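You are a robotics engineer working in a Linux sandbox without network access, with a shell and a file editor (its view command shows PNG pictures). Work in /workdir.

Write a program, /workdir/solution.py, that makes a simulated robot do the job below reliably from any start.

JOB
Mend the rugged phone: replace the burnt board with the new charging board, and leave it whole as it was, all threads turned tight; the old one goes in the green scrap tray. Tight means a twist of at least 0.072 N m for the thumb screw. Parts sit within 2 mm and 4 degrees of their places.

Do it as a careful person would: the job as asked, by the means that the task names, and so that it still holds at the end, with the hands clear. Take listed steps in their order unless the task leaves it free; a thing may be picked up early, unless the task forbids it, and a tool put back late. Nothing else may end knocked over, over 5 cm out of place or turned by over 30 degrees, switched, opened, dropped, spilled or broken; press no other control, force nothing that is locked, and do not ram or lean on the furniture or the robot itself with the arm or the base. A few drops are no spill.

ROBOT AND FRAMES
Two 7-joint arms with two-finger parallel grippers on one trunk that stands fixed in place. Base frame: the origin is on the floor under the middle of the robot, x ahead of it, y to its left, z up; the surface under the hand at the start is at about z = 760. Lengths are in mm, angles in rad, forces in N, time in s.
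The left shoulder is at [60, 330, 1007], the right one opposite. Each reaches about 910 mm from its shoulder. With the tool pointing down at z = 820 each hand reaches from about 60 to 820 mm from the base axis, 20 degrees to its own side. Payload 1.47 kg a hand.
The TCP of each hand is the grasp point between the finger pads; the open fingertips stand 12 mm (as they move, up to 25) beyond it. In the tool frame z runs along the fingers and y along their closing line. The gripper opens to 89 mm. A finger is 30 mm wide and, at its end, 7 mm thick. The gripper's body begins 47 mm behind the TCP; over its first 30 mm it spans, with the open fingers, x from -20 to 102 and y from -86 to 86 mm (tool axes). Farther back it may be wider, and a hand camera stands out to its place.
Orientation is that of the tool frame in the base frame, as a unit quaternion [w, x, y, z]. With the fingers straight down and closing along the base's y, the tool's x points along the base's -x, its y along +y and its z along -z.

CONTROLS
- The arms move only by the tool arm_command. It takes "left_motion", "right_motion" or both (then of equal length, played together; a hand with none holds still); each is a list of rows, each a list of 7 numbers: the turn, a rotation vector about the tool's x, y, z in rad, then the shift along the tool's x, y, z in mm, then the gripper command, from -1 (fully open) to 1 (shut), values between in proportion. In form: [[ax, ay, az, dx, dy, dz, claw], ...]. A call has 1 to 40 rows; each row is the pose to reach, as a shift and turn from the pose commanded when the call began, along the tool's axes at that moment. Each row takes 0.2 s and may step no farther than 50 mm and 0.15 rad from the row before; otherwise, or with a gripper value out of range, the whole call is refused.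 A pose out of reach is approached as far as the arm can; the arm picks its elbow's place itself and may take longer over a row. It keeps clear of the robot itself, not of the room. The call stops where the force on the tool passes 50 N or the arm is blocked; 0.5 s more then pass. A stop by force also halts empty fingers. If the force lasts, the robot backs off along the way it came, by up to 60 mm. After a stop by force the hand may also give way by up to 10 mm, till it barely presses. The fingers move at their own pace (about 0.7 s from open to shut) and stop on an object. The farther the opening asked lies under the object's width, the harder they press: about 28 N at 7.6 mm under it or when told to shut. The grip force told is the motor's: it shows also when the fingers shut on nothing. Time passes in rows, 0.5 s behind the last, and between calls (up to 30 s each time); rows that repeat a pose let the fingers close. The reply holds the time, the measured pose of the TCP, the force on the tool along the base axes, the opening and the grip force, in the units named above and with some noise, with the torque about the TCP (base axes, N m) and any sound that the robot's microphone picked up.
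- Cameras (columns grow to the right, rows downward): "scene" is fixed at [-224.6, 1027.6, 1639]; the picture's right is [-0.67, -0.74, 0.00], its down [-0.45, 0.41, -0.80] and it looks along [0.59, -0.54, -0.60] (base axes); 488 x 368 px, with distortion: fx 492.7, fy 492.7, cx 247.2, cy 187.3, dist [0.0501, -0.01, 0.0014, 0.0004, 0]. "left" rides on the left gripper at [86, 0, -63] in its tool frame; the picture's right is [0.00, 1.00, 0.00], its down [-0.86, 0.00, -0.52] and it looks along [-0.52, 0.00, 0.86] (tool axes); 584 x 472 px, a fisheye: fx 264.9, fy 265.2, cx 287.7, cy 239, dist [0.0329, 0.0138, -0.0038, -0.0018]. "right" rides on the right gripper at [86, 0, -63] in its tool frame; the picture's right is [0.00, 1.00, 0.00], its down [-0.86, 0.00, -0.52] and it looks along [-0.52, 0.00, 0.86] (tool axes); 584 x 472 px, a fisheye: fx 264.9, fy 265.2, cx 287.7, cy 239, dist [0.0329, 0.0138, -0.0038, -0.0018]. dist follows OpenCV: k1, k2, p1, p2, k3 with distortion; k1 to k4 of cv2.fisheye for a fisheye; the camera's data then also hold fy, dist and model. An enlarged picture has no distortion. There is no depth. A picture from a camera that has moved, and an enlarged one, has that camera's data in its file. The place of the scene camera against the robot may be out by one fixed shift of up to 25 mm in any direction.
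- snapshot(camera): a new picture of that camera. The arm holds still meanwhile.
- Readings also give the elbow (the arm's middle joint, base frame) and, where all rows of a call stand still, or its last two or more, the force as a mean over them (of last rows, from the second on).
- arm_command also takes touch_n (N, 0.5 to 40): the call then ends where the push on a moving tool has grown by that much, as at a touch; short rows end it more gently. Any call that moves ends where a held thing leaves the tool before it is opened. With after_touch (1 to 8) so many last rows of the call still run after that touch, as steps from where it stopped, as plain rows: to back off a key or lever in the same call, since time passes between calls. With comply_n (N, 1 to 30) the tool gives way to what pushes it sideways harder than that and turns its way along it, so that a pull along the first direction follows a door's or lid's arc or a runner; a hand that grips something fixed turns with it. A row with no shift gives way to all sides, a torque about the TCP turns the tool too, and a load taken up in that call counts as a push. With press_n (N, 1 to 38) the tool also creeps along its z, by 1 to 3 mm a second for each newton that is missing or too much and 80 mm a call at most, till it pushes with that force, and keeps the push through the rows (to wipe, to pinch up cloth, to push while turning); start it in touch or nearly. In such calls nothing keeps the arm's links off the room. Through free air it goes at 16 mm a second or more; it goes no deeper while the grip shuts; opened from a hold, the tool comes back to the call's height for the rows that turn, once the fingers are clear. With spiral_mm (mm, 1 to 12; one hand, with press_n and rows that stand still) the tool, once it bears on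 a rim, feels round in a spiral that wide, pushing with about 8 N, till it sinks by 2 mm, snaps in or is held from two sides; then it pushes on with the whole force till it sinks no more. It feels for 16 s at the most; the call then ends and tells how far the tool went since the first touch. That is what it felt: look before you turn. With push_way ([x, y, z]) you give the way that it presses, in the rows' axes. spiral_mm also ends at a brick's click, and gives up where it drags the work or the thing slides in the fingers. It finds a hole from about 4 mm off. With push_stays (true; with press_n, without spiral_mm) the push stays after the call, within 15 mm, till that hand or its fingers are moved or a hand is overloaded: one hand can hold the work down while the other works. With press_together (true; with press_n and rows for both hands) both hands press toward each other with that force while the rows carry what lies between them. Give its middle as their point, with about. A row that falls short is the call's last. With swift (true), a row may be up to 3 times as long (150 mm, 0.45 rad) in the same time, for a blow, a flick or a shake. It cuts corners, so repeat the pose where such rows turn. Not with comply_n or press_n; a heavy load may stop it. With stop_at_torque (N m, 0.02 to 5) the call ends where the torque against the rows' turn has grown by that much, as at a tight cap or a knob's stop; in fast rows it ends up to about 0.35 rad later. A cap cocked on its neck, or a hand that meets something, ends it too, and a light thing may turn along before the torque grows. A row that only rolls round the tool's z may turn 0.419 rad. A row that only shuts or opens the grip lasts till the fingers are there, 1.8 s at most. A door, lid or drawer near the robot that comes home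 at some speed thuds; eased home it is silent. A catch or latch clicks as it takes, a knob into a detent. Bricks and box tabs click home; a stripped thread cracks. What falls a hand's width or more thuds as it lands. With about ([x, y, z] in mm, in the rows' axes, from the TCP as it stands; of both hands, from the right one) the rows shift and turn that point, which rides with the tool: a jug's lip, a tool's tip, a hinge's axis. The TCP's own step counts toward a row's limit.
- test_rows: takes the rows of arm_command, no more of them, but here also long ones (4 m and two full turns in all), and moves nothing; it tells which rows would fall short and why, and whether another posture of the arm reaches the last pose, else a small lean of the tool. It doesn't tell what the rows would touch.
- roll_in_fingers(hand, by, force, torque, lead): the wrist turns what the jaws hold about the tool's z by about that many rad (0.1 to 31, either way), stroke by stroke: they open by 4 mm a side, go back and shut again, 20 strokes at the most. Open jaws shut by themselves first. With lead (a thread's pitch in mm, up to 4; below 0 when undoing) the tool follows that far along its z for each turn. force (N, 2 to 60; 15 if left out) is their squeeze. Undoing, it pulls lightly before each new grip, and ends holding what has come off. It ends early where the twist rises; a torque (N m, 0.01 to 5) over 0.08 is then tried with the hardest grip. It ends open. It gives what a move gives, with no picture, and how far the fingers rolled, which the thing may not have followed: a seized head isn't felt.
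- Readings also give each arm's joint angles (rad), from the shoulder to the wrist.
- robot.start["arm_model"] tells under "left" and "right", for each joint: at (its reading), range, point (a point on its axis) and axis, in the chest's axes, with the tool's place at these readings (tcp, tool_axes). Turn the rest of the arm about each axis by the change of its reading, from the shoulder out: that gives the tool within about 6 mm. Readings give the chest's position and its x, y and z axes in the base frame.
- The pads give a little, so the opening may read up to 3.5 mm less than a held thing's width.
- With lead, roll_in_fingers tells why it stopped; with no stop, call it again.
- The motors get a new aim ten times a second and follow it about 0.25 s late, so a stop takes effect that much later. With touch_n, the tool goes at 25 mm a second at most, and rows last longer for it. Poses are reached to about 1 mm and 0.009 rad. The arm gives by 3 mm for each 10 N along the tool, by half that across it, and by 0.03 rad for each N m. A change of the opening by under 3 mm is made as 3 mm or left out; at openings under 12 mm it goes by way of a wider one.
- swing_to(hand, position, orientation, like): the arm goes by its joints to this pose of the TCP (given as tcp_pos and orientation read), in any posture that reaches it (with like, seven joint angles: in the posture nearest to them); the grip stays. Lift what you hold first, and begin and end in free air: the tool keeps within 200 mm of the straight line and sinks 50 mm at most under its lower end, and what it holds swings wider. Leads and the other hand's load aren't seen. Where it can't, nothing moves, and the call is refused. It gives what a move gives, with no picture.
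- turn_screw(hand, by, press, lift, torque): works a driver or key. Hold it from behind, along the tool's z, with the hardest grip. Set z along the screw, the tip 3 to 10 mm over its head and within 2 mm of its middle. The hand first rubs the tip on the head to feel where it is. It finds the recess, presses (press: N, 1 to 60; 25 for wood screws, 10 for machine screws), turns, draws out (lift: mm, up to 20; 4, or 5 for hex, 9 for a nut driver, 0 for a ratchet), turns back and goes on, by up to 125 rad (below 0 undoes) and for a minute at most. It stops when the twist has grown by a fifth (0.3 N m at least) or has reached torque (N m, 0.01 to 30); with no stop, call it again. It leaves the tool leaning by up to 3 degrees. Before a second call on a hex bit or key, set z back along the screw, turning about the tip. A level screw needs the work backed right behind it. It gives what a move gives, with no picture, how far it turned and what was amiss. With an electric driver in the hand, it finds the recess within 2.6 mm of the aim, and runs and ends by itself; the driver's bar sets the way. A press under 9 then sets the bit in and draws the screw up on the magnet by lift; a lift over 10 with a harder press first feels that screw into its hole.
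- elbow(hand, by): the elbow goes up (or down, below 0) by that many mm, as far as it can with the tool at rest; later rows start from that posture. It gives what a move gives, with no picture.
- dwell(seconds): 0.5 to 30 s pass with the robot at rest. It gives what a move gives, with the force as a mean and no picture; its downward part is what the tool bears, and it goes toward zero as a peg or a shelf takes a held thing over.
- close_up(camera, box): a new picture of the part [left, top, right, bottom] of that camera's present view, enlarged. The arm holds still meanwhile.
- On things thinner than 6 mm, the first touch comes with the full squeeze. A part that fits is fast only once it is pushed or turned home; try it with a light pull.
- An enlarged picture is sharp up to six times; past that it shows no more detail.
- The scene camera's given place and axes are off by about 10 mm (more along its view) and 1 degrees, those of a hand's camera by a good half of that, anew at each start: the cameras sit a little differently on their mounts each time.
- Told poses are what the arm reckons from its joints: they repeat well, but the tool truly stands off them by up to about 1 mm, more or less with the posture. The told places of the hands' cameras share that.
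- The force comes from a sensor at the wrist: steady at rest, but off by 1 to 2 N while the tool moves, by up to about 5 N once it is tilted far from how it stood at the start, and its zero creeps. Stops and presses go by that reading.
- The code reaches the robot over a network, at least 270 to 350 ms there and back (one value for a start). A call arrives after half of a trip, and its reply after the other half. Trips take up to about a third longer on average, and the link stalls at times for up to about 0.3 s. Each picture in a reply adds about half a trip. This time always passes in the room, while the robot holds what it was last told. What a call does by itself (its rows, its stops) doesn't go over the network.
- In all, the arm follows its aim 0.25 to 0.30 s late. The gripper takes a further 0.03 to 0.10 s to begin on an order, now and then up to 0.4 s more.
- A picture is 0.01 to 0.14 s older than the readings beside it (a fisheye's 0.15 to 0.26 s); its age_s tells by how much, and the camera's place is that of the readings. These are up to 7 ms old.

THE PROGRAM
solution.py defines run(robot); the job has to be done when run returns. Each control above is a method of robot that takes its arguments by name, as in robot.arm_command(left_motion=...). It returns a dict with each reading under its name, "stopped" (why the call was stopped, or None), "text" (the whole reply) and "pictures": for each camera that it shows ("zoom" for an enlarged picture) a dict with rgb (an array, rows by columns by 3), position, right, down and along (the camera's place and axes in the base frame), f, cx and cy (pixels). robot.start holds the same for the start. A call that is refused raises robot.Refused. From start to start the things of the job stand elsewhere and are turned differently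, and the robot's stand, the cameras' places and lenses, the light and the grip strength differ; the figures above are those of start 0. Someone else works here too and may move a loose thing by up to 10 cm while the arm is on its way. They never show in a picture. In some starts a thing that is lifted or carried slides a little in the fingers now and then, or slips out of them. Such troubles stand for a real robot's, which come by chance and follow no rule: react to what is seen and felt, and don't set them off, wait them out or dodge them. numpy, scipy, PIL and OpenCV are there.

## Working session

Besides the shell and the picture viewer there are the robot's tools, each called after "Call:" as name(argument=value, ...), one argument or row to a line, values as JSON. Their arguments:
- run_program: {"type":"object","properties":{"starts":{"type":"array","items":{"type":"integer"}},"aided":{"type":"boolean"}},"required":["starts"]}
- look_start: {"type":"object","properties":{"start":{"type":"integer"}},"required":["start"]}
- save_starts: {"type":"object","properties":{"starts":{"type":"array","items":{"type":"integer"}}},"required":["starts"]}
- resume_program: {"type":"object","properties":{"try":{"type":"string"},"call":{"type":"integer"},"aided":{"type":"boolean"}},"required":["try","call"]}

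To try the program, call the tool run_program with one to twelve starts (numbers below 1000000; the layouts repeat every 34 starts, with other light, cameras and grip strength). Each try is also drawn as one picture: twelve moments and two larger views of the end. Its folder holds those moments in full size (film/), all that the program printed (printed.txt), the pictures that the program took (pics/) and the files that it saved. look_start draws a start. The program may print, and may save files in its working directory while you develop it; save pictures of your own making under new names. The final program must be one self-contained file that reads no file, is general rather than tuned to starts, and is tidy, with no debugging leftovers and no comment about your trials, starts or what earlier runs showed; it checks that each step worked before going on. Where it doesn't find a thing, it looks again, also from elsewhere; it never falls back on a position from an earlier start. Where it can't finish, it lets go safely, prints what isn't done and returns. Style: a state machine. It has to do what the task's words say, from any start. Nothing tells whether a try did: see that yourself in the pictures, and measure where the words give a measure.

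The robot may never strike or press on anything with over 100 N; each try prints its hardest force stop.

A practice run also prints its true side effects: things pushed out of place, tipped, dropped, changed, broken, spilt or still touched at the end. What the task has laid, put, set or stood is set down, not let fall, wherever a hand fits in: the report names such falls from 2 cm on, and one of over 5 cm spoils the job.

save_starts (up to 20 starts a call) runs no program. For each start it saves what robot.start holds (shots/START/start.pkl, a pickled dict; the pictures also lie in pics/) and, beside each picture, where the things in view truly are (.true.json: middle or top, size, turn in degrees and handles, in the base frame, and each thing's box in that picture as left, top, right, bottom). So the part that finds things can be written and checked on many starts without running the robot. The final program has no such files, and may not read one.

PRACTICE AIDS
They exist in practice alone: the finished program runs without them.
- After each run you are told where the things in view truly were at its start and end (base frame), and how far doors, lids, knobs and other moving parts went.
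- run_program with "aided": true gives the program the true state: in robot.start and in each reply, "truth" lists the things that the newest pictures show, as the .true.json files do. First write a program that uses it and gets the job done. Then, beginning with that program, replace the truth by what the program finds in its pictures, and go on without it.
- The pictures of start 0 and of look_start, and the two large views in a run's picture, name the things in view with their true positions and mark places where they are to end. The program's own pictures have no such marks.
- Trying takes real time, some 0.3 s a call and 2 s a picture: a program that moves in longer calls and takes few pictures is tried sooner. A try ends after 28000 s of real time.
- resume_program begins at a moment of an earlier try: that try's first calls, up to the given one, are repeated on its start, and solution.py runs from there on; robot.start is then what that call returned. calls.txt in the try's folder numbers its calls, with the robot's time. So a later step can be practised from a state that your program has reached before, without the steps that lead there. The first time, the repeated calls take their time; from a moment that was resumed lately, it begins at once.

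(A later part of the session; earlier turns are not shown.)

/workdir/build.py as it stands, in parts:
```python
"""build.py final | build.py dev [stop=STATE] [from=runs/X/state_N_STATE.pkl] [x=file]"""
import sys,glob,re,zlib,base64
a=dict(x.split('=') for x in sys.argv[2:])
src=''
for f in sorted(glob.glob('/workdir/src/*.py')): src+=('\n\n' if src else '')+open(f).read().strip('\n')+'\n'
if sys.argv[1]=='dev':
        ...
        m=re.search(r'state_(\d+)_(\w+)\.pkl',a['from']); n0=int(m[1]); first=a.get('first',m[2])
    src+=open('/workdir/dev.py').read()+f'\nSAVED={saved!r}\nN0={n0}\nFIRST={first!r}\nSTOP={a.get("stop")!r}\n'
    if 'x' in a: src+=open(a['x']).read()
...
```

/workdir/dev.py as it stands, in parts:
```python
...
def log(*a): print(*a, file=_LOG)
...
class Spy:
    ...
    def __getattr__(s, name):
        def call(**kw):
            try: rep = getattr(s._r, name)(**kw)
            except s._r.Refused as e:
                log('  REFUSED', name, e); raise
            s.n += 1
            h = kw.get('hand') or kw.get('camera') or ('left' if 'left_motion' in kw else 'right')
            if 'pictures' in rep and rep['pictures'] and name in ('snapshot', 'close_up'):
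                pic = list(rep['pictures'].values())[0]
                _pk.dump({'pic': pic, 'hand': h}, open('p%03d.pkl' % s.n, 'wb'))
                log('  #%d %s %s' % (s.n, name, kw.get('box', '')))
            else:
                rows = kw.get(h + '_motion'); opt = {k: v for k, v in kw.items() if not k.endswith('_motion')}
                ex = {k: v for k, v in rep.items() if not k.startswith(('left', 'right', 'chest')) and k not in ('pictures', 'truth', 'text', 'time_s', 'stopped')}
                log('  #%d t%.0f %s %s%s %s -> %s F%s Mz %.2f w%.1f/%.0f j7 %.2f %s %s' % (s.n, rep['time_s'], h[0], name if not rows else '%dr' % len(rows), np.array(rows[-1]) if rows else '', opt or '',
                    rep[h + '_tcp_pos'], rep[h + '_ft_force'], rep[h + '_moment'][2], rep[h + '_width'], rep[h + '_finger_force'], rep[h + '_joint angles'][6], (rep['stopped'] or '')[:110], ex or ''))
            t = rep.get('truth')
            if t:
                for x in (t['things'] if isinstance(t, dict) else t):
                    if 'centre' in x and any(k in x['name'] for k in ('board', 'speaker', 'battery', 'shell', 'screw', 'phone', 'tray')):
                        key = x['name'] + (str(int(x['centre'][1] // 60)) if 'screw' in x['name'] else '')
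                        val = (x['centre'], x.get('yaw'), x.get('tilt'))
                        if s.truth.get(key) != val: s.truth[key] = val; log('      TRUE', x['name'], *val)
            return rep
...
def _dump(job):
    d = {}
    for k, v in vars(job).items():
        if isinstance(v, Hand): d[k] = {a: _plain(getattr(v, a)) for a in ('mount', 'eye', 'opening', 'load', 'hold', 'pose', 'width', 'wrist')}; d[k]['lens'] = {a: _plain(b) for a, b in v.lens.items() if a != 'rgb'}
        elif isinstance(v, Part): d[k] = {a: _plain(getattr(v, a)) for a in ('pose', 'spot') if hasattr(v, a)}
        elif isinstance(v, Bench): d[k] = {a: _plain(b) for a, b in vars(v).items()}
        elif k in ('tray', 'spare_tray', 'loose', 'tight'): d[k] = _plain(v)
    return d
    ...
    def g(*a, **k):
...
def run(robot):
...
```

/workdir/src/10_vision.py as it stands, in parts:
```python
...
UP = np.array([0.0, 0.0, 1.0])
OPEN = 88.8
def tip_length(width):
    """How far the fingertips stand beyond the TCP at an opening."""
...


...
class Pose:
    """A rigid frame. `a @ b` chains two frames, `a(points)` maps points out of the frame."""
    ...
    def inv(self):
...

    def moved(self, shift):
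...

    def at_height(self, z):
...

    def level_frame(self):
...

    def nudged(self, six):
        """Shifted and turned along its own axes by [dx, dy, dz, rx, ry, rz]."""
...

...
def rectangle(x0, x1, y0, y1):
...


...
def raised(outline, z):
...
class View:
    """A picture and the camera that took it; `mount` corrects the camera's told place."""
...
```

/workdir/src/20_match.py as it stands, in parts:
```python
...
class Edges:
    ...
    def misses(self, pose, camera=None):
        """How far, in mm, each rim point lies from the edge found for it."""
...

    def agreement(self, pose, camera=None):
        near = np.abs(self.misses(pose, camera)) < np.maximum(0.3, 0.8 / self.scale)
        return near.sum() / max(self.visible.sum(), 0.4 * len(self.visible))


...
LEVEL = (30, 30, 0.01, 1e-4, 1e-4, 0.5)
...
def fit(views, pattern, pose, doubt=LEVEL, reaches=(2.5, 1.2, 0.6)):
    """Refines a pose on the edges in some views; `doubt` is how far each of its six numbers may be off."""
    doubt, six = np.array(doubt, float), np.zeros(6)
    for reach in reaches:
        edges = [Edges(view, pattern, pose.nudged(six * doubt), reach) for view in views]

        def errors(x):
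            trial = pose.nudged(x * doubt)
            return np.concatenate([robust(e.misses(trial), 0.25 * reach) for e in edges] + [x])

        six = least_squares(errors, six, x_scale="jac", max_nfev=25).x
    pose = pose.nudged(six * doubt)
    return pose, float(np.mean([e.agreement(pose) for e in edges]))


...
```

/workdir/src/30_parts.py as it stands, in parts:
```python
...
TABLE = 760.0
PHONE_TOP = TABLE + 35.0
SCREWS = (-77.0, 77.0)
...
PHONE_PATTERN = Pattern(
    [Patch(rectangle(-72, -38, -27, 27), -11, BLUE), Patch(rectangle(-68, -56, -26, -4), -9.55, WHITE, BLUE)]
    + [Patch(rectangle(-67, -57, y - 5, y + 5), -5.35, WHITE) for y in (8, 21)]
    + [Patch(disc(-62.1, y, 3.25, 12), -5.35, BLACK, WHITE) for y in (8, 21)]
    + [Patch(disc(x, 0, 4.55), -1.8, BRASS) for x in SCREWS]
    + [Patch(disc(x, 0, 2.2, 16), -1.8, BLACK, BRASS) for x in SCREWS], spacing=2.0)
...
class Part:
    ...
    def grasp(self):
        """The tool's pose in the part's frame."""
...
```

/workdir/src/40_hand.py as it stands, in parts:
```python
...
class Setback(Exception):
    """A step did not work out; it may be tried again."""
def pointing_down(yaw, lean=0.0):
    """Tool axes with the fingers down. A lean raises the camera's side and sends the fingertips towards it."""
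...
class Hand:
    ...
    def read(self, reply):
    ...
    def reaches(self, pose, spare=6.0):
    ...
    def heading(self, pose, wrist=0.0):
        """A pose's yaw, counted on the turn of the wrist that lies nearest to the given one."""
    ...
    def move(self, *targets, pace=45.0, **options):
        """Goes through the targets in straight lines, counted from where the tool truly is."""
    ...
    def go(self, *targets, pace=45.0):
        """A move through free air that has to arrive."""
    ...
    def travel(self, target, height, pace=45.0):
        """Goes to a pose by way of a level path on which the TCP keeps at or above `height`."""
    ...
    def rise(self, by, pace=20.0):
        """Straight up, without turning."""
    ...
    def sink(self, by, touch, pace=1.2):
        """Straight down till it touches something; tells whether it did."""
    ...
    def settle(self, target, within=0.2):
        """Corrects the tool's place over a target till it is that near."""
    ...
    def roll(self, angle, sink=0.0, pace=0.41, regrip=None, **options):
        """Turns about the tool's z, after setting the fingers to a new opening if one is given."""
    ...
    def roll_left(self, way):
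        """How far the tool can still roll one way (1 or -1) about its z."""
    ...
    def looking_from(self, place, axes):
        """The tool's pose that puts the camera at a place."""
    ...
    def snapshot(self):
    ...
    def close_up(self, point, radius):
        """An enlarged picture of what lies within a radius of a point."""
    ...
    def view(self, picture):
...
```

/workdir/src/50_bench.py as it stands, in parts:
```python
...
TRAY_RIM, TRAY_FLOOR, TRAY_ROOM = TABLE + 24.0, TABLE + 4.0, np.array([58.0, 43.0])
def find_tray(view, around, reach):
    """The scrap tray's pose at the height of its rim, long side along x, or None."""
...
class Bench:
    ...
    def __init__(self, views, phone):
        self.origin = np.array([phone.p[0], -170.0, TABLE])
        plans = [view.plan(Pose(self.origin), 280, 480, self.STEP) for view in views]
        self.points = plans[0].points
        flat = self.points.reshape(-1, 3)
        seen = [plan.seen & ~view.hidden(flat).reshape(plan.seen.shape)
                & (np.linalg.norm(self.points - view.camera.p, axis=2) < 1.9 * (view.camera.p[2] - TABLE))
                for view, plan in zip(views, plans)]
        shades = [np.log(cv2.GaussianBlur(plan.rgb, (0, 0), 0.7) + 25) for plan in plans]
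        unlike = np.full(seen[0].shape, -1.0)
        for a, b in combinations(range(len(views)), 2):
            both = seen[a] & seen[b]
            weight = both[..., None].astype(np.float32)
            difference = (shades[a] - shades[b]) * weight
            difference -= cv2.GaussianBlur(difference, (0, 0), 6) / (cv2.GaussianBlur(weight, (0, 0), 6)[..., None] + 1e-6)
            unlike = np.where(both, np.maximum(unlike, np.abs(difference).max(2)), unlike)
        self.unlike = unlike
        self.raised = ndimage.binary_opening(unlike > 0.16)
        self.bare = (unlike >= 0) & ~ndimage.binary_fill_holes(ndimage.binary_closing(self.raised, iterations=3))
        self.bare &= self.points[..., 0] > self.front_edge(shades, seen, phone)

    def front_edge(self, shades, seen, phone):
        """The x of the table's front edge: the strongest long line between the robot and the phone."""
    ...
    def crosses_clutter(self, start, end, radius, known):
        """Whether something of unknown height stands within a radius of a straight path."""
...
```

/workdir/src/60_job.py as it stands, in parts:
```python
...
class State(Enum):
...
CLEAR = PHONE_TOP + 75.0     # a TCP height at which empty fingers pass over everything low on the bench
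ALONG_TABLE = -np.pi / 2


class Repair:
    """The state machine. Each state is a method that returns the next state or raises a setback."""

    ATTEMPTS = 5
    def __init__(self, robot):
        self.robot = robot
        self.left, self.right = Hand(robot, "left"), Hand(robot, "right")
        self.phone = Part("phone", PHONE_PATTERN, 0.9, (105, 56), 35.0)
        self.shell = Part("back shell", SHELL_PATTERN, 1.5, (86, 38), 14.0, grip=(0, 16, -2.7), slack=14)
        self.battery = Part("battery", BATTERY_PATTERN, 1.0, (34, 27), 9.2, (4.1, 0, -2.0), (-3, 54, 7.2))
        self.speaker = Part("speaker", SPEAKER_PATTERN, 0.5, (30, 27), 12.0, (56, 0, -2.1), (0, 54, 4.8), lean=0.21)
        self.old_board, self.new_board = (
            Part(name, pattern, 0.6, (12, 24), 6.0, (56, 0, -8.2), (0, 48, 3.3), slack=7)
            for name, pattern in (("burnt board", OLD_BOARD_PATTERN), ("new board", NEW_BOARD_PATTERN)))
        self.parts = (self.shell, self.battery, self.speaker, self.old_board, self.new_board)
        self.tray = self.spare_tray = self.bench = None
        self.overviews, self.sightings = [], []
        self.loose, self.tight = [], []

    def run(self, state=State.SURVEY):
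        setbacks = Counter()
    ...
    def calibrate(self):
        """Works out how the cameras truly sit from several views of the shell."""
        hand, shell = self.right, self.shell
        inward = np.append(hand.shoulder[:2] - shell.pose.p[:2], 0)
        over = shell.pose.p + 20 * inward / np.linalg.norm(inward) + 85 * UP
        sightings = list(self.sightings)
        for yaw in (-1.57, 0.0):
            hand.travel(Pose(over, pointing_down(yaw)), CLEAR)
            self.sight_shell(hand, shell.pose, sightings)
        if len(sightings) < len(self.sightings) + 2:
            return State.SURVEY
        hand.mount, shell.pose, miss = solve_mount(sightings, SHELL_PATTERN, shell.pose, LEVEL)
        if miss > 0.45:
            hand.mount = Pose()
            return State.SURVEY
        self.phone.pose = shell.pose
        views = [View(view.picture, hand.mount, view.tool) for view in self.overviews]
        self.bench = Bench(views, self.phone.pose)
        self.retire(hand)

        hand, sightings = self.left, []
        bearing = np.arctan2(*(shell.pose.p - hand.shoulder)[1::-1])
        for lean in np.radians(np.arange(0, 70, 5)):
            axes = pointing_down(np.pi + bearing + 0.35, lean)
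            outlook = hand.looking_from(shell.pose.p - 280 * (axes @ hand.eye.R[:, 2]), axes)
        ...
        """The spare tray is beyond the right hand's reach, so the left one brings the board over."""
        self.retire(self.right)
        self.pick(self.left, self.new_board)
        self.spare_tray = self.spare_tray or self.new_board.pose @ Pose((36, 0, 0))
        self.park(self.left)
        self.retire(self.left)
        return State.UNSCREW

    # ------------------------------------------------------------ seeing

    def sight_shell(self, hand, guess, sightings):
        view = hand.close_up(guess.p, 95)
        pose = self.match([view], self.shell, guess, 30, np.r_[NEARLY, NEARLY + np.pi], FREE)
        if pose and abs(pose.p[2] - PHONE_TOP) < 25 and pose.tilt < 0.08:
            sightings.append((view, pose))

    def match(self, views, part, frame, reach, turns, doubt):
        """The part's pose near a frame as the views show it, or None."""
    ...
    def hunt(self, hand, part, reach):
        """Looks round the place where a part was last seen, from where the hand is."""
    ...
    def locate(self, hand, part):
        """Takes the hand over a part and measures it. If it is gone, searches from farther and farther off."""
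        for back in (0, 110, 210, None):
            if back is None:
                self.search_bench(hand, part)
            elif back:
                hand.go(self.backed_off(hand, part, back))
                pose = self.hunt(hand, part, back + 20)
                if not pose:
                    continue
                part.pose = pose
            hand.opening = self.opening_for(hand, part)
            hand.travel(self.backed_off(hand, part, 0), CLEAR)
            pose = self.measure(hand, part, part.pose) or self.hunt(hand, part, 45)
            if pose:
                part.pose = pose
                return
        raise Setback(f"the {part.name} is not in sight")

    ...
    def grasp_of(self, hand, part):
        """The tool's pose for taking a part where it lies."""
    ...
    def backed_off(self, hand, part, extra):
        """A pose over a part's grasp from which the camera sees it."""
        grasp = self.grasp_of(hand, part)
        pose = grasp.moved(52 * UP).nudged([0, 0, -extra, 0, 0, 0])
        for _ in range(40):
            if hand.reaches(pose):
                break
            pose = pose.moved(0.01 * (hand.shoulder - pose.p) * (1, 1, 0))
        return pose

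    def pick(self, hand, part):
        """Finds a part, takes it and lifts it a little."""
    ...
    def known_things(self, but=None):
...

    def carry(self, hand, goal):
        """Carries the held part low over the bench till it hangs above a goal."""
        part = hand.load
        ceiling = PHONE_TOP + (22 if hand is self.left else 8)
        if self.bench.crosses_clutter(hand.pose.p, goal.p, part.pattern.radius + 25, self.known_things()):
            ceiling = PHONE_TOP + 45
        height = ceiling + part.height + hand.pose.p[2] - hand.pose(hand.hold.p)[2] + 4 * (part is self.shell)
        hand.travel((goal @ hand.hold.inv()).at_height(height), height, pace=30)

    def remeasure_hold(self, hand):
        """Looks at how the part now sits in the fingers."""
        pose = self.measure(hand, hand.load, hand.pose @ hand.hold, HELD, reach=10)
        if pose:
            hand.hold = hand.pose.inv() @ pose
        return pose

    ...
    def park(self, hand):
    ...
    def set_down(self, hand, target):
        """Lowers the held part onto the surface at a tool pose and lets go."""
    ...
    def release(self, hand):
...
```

View /workdir/v/a.png

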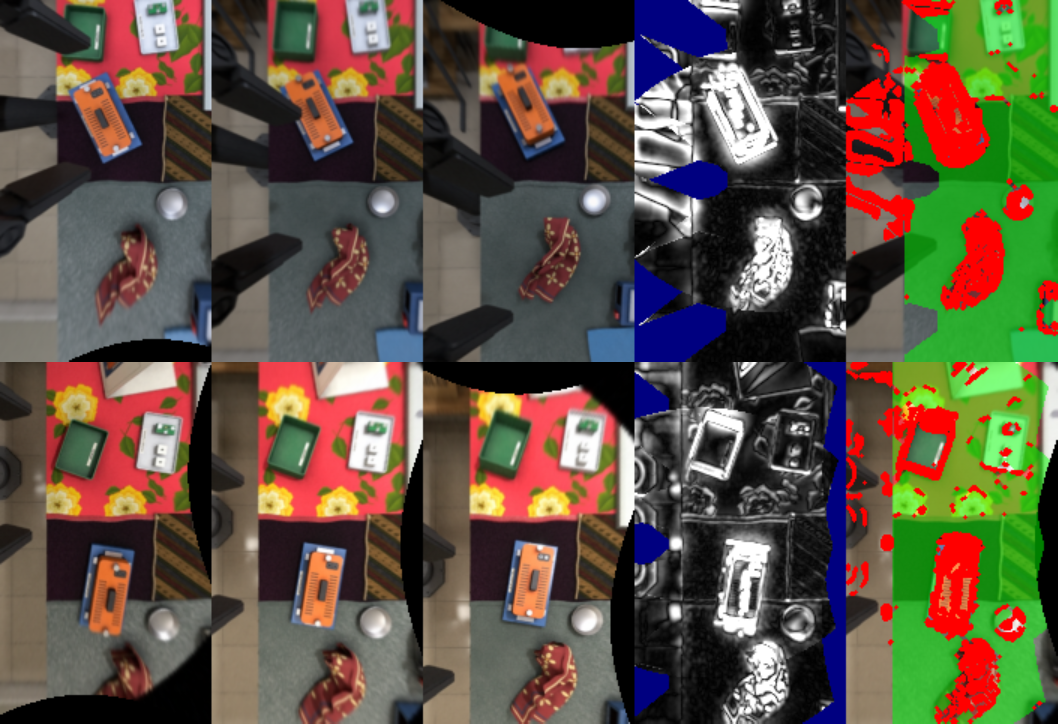

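```bash
cd /workdir && python3 - <<'E'
s=open('/workdir/src/20_match.py').read()
s=s.replace('''    def agreement(self, pose, camera=None):
        near = np.abs(self.misses(pose, camera)) < np.maximum(0.3, 0.8 / self.scale)
        return near.sum() / max(self.visible.sum(), 0.4 * len(self.visible))
''','''    def hits(self, pose):
        return (np.abs(self.misses(pose)) < np.maximum(0.3, 0.8 / self.scale)).sum()
''')
s=s.replace('''    return pose, float(np.mean([e.agreement(pose) for e in edges]))''','''    expected = max(sum(e.visible.sum() for e in edges), 0.4 * len(pattern.points))
    return pose, sum(e.hits(pose) for e in edges) / expected''')
s=s.replace('''    """Refines a pose on the edges in some views; `doubt` is how far each of its six numbers may be off."""''','''    """Refines a pose on the edges in some views, and tells which share of the rims then agrees with them.

    `doubt` is how far each of the pose's six numbers may be off.
    """''')
open('/workdir/src/20_match.py','w').write(s)

s=open('/workdir/src/50_bench.py').read()
s=s.replace('''        self.raised = ndimage.binary_opening(unlike > 0.16)
        self.bare = (unlike >= 0) & ~ndimage.binary_fill_holes(ndimage.binary_closing(self.raised, iterations=3))
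        self.bare &= self.points[..., 0] > self.front_edge(shades, seen, phone)
''','''        on_table = self.points[..., 0] > self.front_edge(shades, seen, phone)
        labels, _ = ndimage.label(ndimage.binary_opening(unlike > 0.16) & on_table, np.ones((3, 3)))
        self.raised = (labels > 0) & (np.bincount(labels.ravel())[labels] > 24)
        solid = ndimage.binary_fill_holes(ndimage.binary_closing(self.raised, iterations=3))
        self.bare = on_table & (unlike >= 0) & ~solid
''')
open('/workdir/src/50_bench.py','w').write(s)

s=open('/workdir/src/60_job.py').read()
s=s.replace('''        self.overviews, self.sightings = [], []
        for outlook''','''        self.overviews, self.sightings = [], []
        hand.opening = 12.0
        for outlook''')
s=s.replace("View(view.picture, hand.mount, view.tool) for","View(view.picture, hand.mount, view.tool, view.width) for")
s=s.replace('''        sightings = list(self.sightings)
''','''        sightings = list(self.sightings)
        hand.opening = OPEN
''')
s=s.replace('''ALONG_TABLE = -np.pi / 2
''','''ALONG_TABLE = -np.pi / 2

HEAD, AROUND_HEAD, ON_HEAD = 14.0, 23.0, 5.0    # a screw head's width, and the openings round it and on it
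PITCH, THREAD = 0.7, 29.7                       # mm a turn; rad from tight to free
LEAD = PITCH / (2 * np.pi)
''')
s=s.replace('''    # ------------------------------------------------------------ seeing
''','''    def unscrew(self):
        """The undone screws stay in the shell's holes and come off with it."""
        for x in SCREWS:
            if x not in self.loose:
                self.locate(self.right, self.shell)
                self.phone.pose = self.shell.pose.at_height(PHONE_TOP).level_frame()
                self.straddle_screw(x, 0.0)
                undone = 0.0
                while undone < THREAD + 2:
                    undone -= self.stroke(x, undone, undone - THREAD - 2.9)[0]
                self.leave_screw()
                self.loose.append(x)
        return State.SHELL_OFF

    def shell_off(self):
        self.take_out(self.shell)
        return State.BATTERY_OUT

    def battery_out(self):
        self.take_out(self.battery)
        return State.SPEAKER_OUT

    def speaker_out(self):
        self.take_out(self.speaker)
        return State.SCRAP_BOARD

    def scrap_board(self):
        board = self.old_board
        board.pose = board.pose or self.phone.pose @ board.seat
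        self.pick(self.right, board)
        self.look_at_tray(self.right)
        target = self.place_in_tray(self.right)
        self.carry_to(self.right, target)
        self.set_down(self.right, target)
        return State.BOARD_IN

    def board_in(self):
        self.put_in(self.new_board)
        return State.SPEAKER_IN

    def speaker_in(self):
        self.put_in(self.speaker)
        return State.BATTERY_IN

    def battery_in(self):
        self.put_in(self.battery)
        return State.SHELL_ON

    def shell_on(self):
        self.put_in(self.shell)
        return State.TIGHTEN

    # ------------------------------------------------------------ screws

    def screw_grip(self, x, undone):
        """Where the TCP belongs on a screw that is undone by an angle."""
        return self.phone.pose((x, 0, tip_length(HEAD) + 2.2 + LEAD * np.clip(undone, 0, THREAD)))

    def straddle_screw(self, x, undone):
        hand = self.right
        hand.opening = AROUND_HEAD
        grip = Pose(self.screw_grip(x, undone), pointing_down(self.phone.pose.yaw))
        hand.travel(grip.moved(22 * UP), grip.p[2] + 22)
        if hand.move(grip, pace=4, touch_n=4):
            hand.rise(40)
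            raise Setback("the fingers met something over a screw")

    def stroke(self, x, undone, angle, **options):
        """Winds the wrist back and turns a screw by up to an angle (above 0 does it up).

        Returns how far it turned and whether something stopped it.
        """
        hand, way = self.right, np.sign(angle)
        hand.roll(hand.roll_left(-way), regrip=AROUND_HEAD)
        grip = Pose(self.screw_grip(x, undone), pointing_down(hand.heading(hand.pose, hand.wrist)))
        error = grip.inv() @ hand.pose
        if np.linalg.norm(error.p) > 0.6 or error.angle > 0.012:
            hand.move(grip, pace=5)
        angle, before = way * min(abs(angle), abs(hand.roll_left(way))), hand.heading(hand.pose, hand.wrist)
        stopped = hand.roll(angle, LEAD * angle, regrip=ON_HEAD, **options)
        if abs(hand.width - HEAD) > 2.5:
            self.leave_screw()
            raise Setback("the fingers missed a screw")
        return before - hand.heading(hand.pose, hand.wrist), bool(stopped)

    def leave_screw(self):
        self.right.grip(AROUND_HEAD)
        self.right.rise(24)

    # ------------------------------------------------------------ the phone's parts

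    def take_out(self, part):
        part.pose = part.pose or self.phone.pose @ part.seat
        self.pick(self.right, part)
        self.park(self.right)

    def put_in(self, part):
        if not self.phone_measured:
            self.measure_phone()
        self.pick(self.right, part)
        self.phone_measured = False
        self.insert(part)
        if part is not self.shell:
            self.measure_phone()
        self.locate(self.right, part)
        error = (self.phone.pose @ part.seat).inv() @ part.pose
        if np.linalg.norm(error.p[:2]) > 1.4 or abs(error.p[2]) > 1.0 or error.angle * max(part.size) > 1.5:
            raise Setback(f"the {part.name} does not sit in its place")

    def insert(self, part):
        """Lowers the held part into its place, feeling round if it lands on a rim."""
        hand, seat = self.right, self.phone.pose @ part.seat
        self.carry(hand, seat)
        for nudge in ((0, 0), (0, 0), (0.7, 0), (-0.7, 0), (0, 0.7), (0, -0.7)):
            self.remeasure_hold(hand)
            target = seat @ Pose((*nudge, 0)) @ hand.hold.inv()
            hand.move(target.moved(8 * UP), pace=6, touch_n=4)
            hand.settle(target.moved(7 * UP))
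            if not hand.sink(11, touch=5):
                break
            if hand.pose.p[2] < target.p[2] + 1.1:
                return self.release(hand)
            hand.rise(8, pace=4)
        hand.rise(25, pace=4)
        raise Setback(f"the {part.name} does not go in")

    def measure_phone(self):
        """Measures the open phone by its main board and its two brass posts."""
        hand, phone = self.right, self.phone
        hand.opening = max(hand.opening, 55)
        for back in (0, 120, 220):
            if back:
                hand.go(self.over_phone(back))
                phone.pose = self.hunt(hand, phone, back) or phone.pose
                phone.pose = phone.pose.at_height(PHONE_TOP).level_frame()
            hand.travel(self.over_phone(0), CLEAR - 10)
            views = [hand.close_up(phone.pose((x, 0, -5)), radius) for x, radius in ((-64, 32), (77, 14))]
            pose, agreement = fit(views, PHONE_PATTERN, phone.pose, LEVEL, (3, 2, 1.2, 0.6))
            if agreement > 0.7:
                phone.pose, self.phone_measured = pose, True
                return
        raise Setback("the phone is not in sight")

    def over_phone(self, extra):
        return self.within_reach(self.right, self.phone.pose @ Pose((20, 0, 68 + extra), pointing_down(0)))

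    # ------------------------------------------------------------ the scrap tray

    def look_at_tray(self, hand):
        """Measures the tray afresh from above."""
        bearing = np.arctan2(*(self.tray.p - hand.shoulder)[1::-1])
        axes = pointing_down(np.pi + bearing / 2, 0.45)
        for height, reach in ((165, 40), (290, 150)):
            outlook = self.within_reach(hand, hand.looking_from(self.tray.at_height(TABLE + height).p, axes))
            hand.travel(outlook, PHONE_TOP + 40, pace=30)
            tray = find_tray(hand.snapshot(), self.tray.p, reach)
            if tray:
                self.tray = tray
                return
        raise Setback("the scrap tray is not in sight")

    def place_in_tray(self, hand):
        """A tool pose that lays the held board on the tray's floor with the fingers clear of the walls."""
        half = hand.width / 2
        fingers = np.array([(x, side * (half + out), tip_length(hand.width) - up)
                            for x in (-15, 15) for side in (-1, 1) for out, up in ((11, 0), (15, 24))])
        board = hand.hold(raised(rectangle(-12, 12, -24, 24), -6))
        options = []
        for lean in np.radians(np.arange(0, 41, 4)):
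            for yaw in np.radians(np.arange(90, 271, 10)):
                axes = pointing_down(yaw, lean)
                points = np.vstack([fingers, board]) @ axes.T @ self.tray.R
                low, high = points.min(0), points.max(0)
                spare = TRAY_ROOM - (high - low)[:2] / 2
                inward = (hand.shoulder - self.tray.p) @ self.tray.R
                middle = np.clip(inward[:2], -1, 1) * np.maximum(spare - 14, 0) - (low + high)[:2] / 2
                target = Pose(self.tray((*middle, TRAY_FLOOR - TRAY_RIM - low[2])), axes)
                if spare.min() > 5 and hand.reaches(target.moved(45 * UP), 10):
                    options.append((lean + 0.15 * abs(yaw - np.pi) - 0.02 * min(spare.min(), 14), target))
        return min(options, key=lambda option: option[0], default=(0, None))[1]

    # ------------------------------------------------------------ seeing
''')
s=s.replace('''        self.loose, self.tight = [], []
''','''        self.loose, self.tight = [], []
        self.phone_measured = False
''')
s=s.replace('''        grasp = self.grasp_of(hand, part)
        pose = grasp.moved(52 * UP).nudged([0, 0, -extra, 0, 0, 0])
        for _ in range(40):''','''        return self.within_reach(hand, self.grasp_of(hand, part).moved(52 * UP).nudged([0, 0, -extra, 0, 0, 0]))

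    def within_reach(self, hand, pose):
        for _ in range(40):''')
a=s.index('    def carry(self'); b=s.index('    def remeasure_hold')
s=s[:a]+'''    def carry(self, hand, goal):
        self.carry_to(hand, goal @ hand.hold.inv())

    def carry_to(self, hand, target):
        """Carries the held part low over the bench till the tool stands above a target."""
        part = hand.load
        ceiling = PHONE_TOP + (22 if hand is self.left else 8)
        if self.bench.crosses_clutter(hand.pose.p, target.p, part.pattern.radius + 25, self.known_things()):
            ceiling = PHONE_TOP + 45
        height = ceiling + part.height - (target.R @ hand.hold.p)[2]
        hand.travel(target.at_height(height), height, pace=30)

'''+s[b:]
s=s.replace('''            hand.travel(self.backed_off(hand, part, 0), CLEAR)
''','''            hand.travel(self.backed_off(hand, part, 0), CLEAR - 15)
''')
open('/workdir/src/60_job.py','w').write(s)
s=open('/workdir/dev.py').read()
s=s.replace("'loose', 'tight')","'loose', 'tight', 'phone_measured')")
s=s.replace("(rep['stopped'] or '')[:110]","(rep['stopped'] or '')[:150].replace('the force on the tool changed by as much as', 'F')")
open('/workdir/dev.py','w').write(s)
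E
cat > xa.py <<'E'
def experiment(job, spy):
    h=job.right; b=job.new_board
    job.locate(h,b)
    for depth in (1.5,2.5,3.3,4.2):
        b.depth=depth; g=job.grasp_of(h,b); log('depth',depth,g.p)
        h.move(g.moved(10*UP)); h.move(g,pace=2,touch_n=4); h.move(g)
        h.grip(36); h.grip(55); h.rise(10)
    b.depth=3.3
    h.move(job.grasp_of(h,b)); h.sink(8,3); h.rise(50)
    job.run(State.UNSCREW)
E
ls runs/010_start0/state*; python3 build.py dev from=runs/010_start0/state_033_UNSCREW.pkl stop=TIGHTEN x=xa.py
```

```text
runs/010_start0/state_000_SURVEY.pkl
runs/010_start0/state_011_CALIBRATE.pkl
runs/010_start0/state_018_FETCH_BOARD.pkl
runs/010_start0/state_033_UNSCREW.pkl
1287 lines
```

Call:
resume_program(
  try="010_start0",
  call=33,
  aided=true,
)

```text
start 0: the program ran to its end; ended at 324 s after 105 calls; force stops 0; side effects: rp shell is still touched; picture: runs/011_start0/film.png
truly, at the start (base frame, mm): phone holder middle [541.0, -2.0, 769.0], turned -64.0 degrees; rugged phone middle [541.0, -2.0, 783.0], turned -64.0 degrees; charging board middle [676.0, 279.0, 774.0], turned -82.0 degrees; back shell middle [541.0, -2.0, 794.0], turned -64.0 degrees; thumb screw middle [507.0, 67.0, 797.0], turned -64.0 degrees; thumb screw middle [575.0, -71.0, 797.0], turned -64.0 degrees; green scrap tray top [490.0, 213.0, 764.0], turned -95.0 degrees; scrap tray middle [490.0, 213.0, 772.0], turned -95.0 degrees; red cloth middle [609.0, -368.0, 786.0], its own corners [[618.0, -289.0, 762.0], [630.0, -373.0, 775.0], [559.0, -437.0, 760.0], [539.0, -471.0, 812.0]], 22% lying open; screw dish middle [715.0, -225.0, 767.0], turned -90.0 degrees; spare part tray middle [675.0, 243.0, 767.0], turned -82.0 degrees
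truly, at the end (base frame, mm): phone holder middle [541.0, -2.0, 769.0], turned -64.0 degrees; rugged phone middle [321.0, -407.0, 997.0], turned -90.0 degrees; charging board middle [561.0, -182.0, 763.0], turned -89.0 degrees; back shell middle [321.0, -407.0, 1012.0], turned -90.0 degrees; thumb screw middle [321.0, -330.0, 1015.0], turned -55.0 degrees; thumb screw middle [321.0, -484.0, 1015.0], turned -53.0 degrees; green scrap tray top [490.0, 213.0, 764.0], turned -95.0 degrees; scrap tray middle [490.0, 213.0, 772.0], turned -95.0 degrees; red cloth middle [609.0, -368.0, 786.0], its own corners [[618.0, -289.0, 762.0], [630.0, -373.0, 775.0], [559.0, -437.0, 760.0], [539.0, -471.0, 812.0]], 22% lying open; rugged phone leaflet middle [631.0, 590.0, 893.0], turned -85.0 degrees
truly, parts that move: wallet flap turns from 178 (shut) to 0 (open) degrees: 0 at the start, 0 to 0 on the way, 0 at the end; temperature dial turns from 0 (shut) to 120 (open) degrees: 0 at the start, 0 to 0 on the way, 0 at the end; warming plate switch turns from -12 (shut) to 12 (open) degrees: -12 at the start, -12 to -12 on the way, -12 at the end; charger switch turns from -12 (shut) to 12 (open) degrees: -12 at the start, -12 to -12 on the way, -12 at the end; battery clip turns from 0 (shut) to 100 (open) degrees: -0 at the start, -0 to -0 on the way, -0 at the end; tweezer leg turns from 0 (shut) to 3 (open) degrees: -0 at the start, -0 to -0 on the way, -0 at the end
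While undoing the thumb screws: the right hand did not get there (out of reach)
While taking off the back shell: the right hand did not get there (out of reach)
While taking off the back shell: the back shell slipped out of the fingers
While taking off the back shell: there is no level footing for the back shell
While taking off the back shell: there is no bare place for the back shell
While taking off the back shell: there is no bare place for the back shell
While withdrawing: there is no bare place for the back shell
Not done: taking off the back shell; taking out the battery; taking out the speaker; putting the burnt board in the scrap tray; fitting the new board; fitting the speaker; fitting the battery; fitting the back shell; tightening the thumb screws
```

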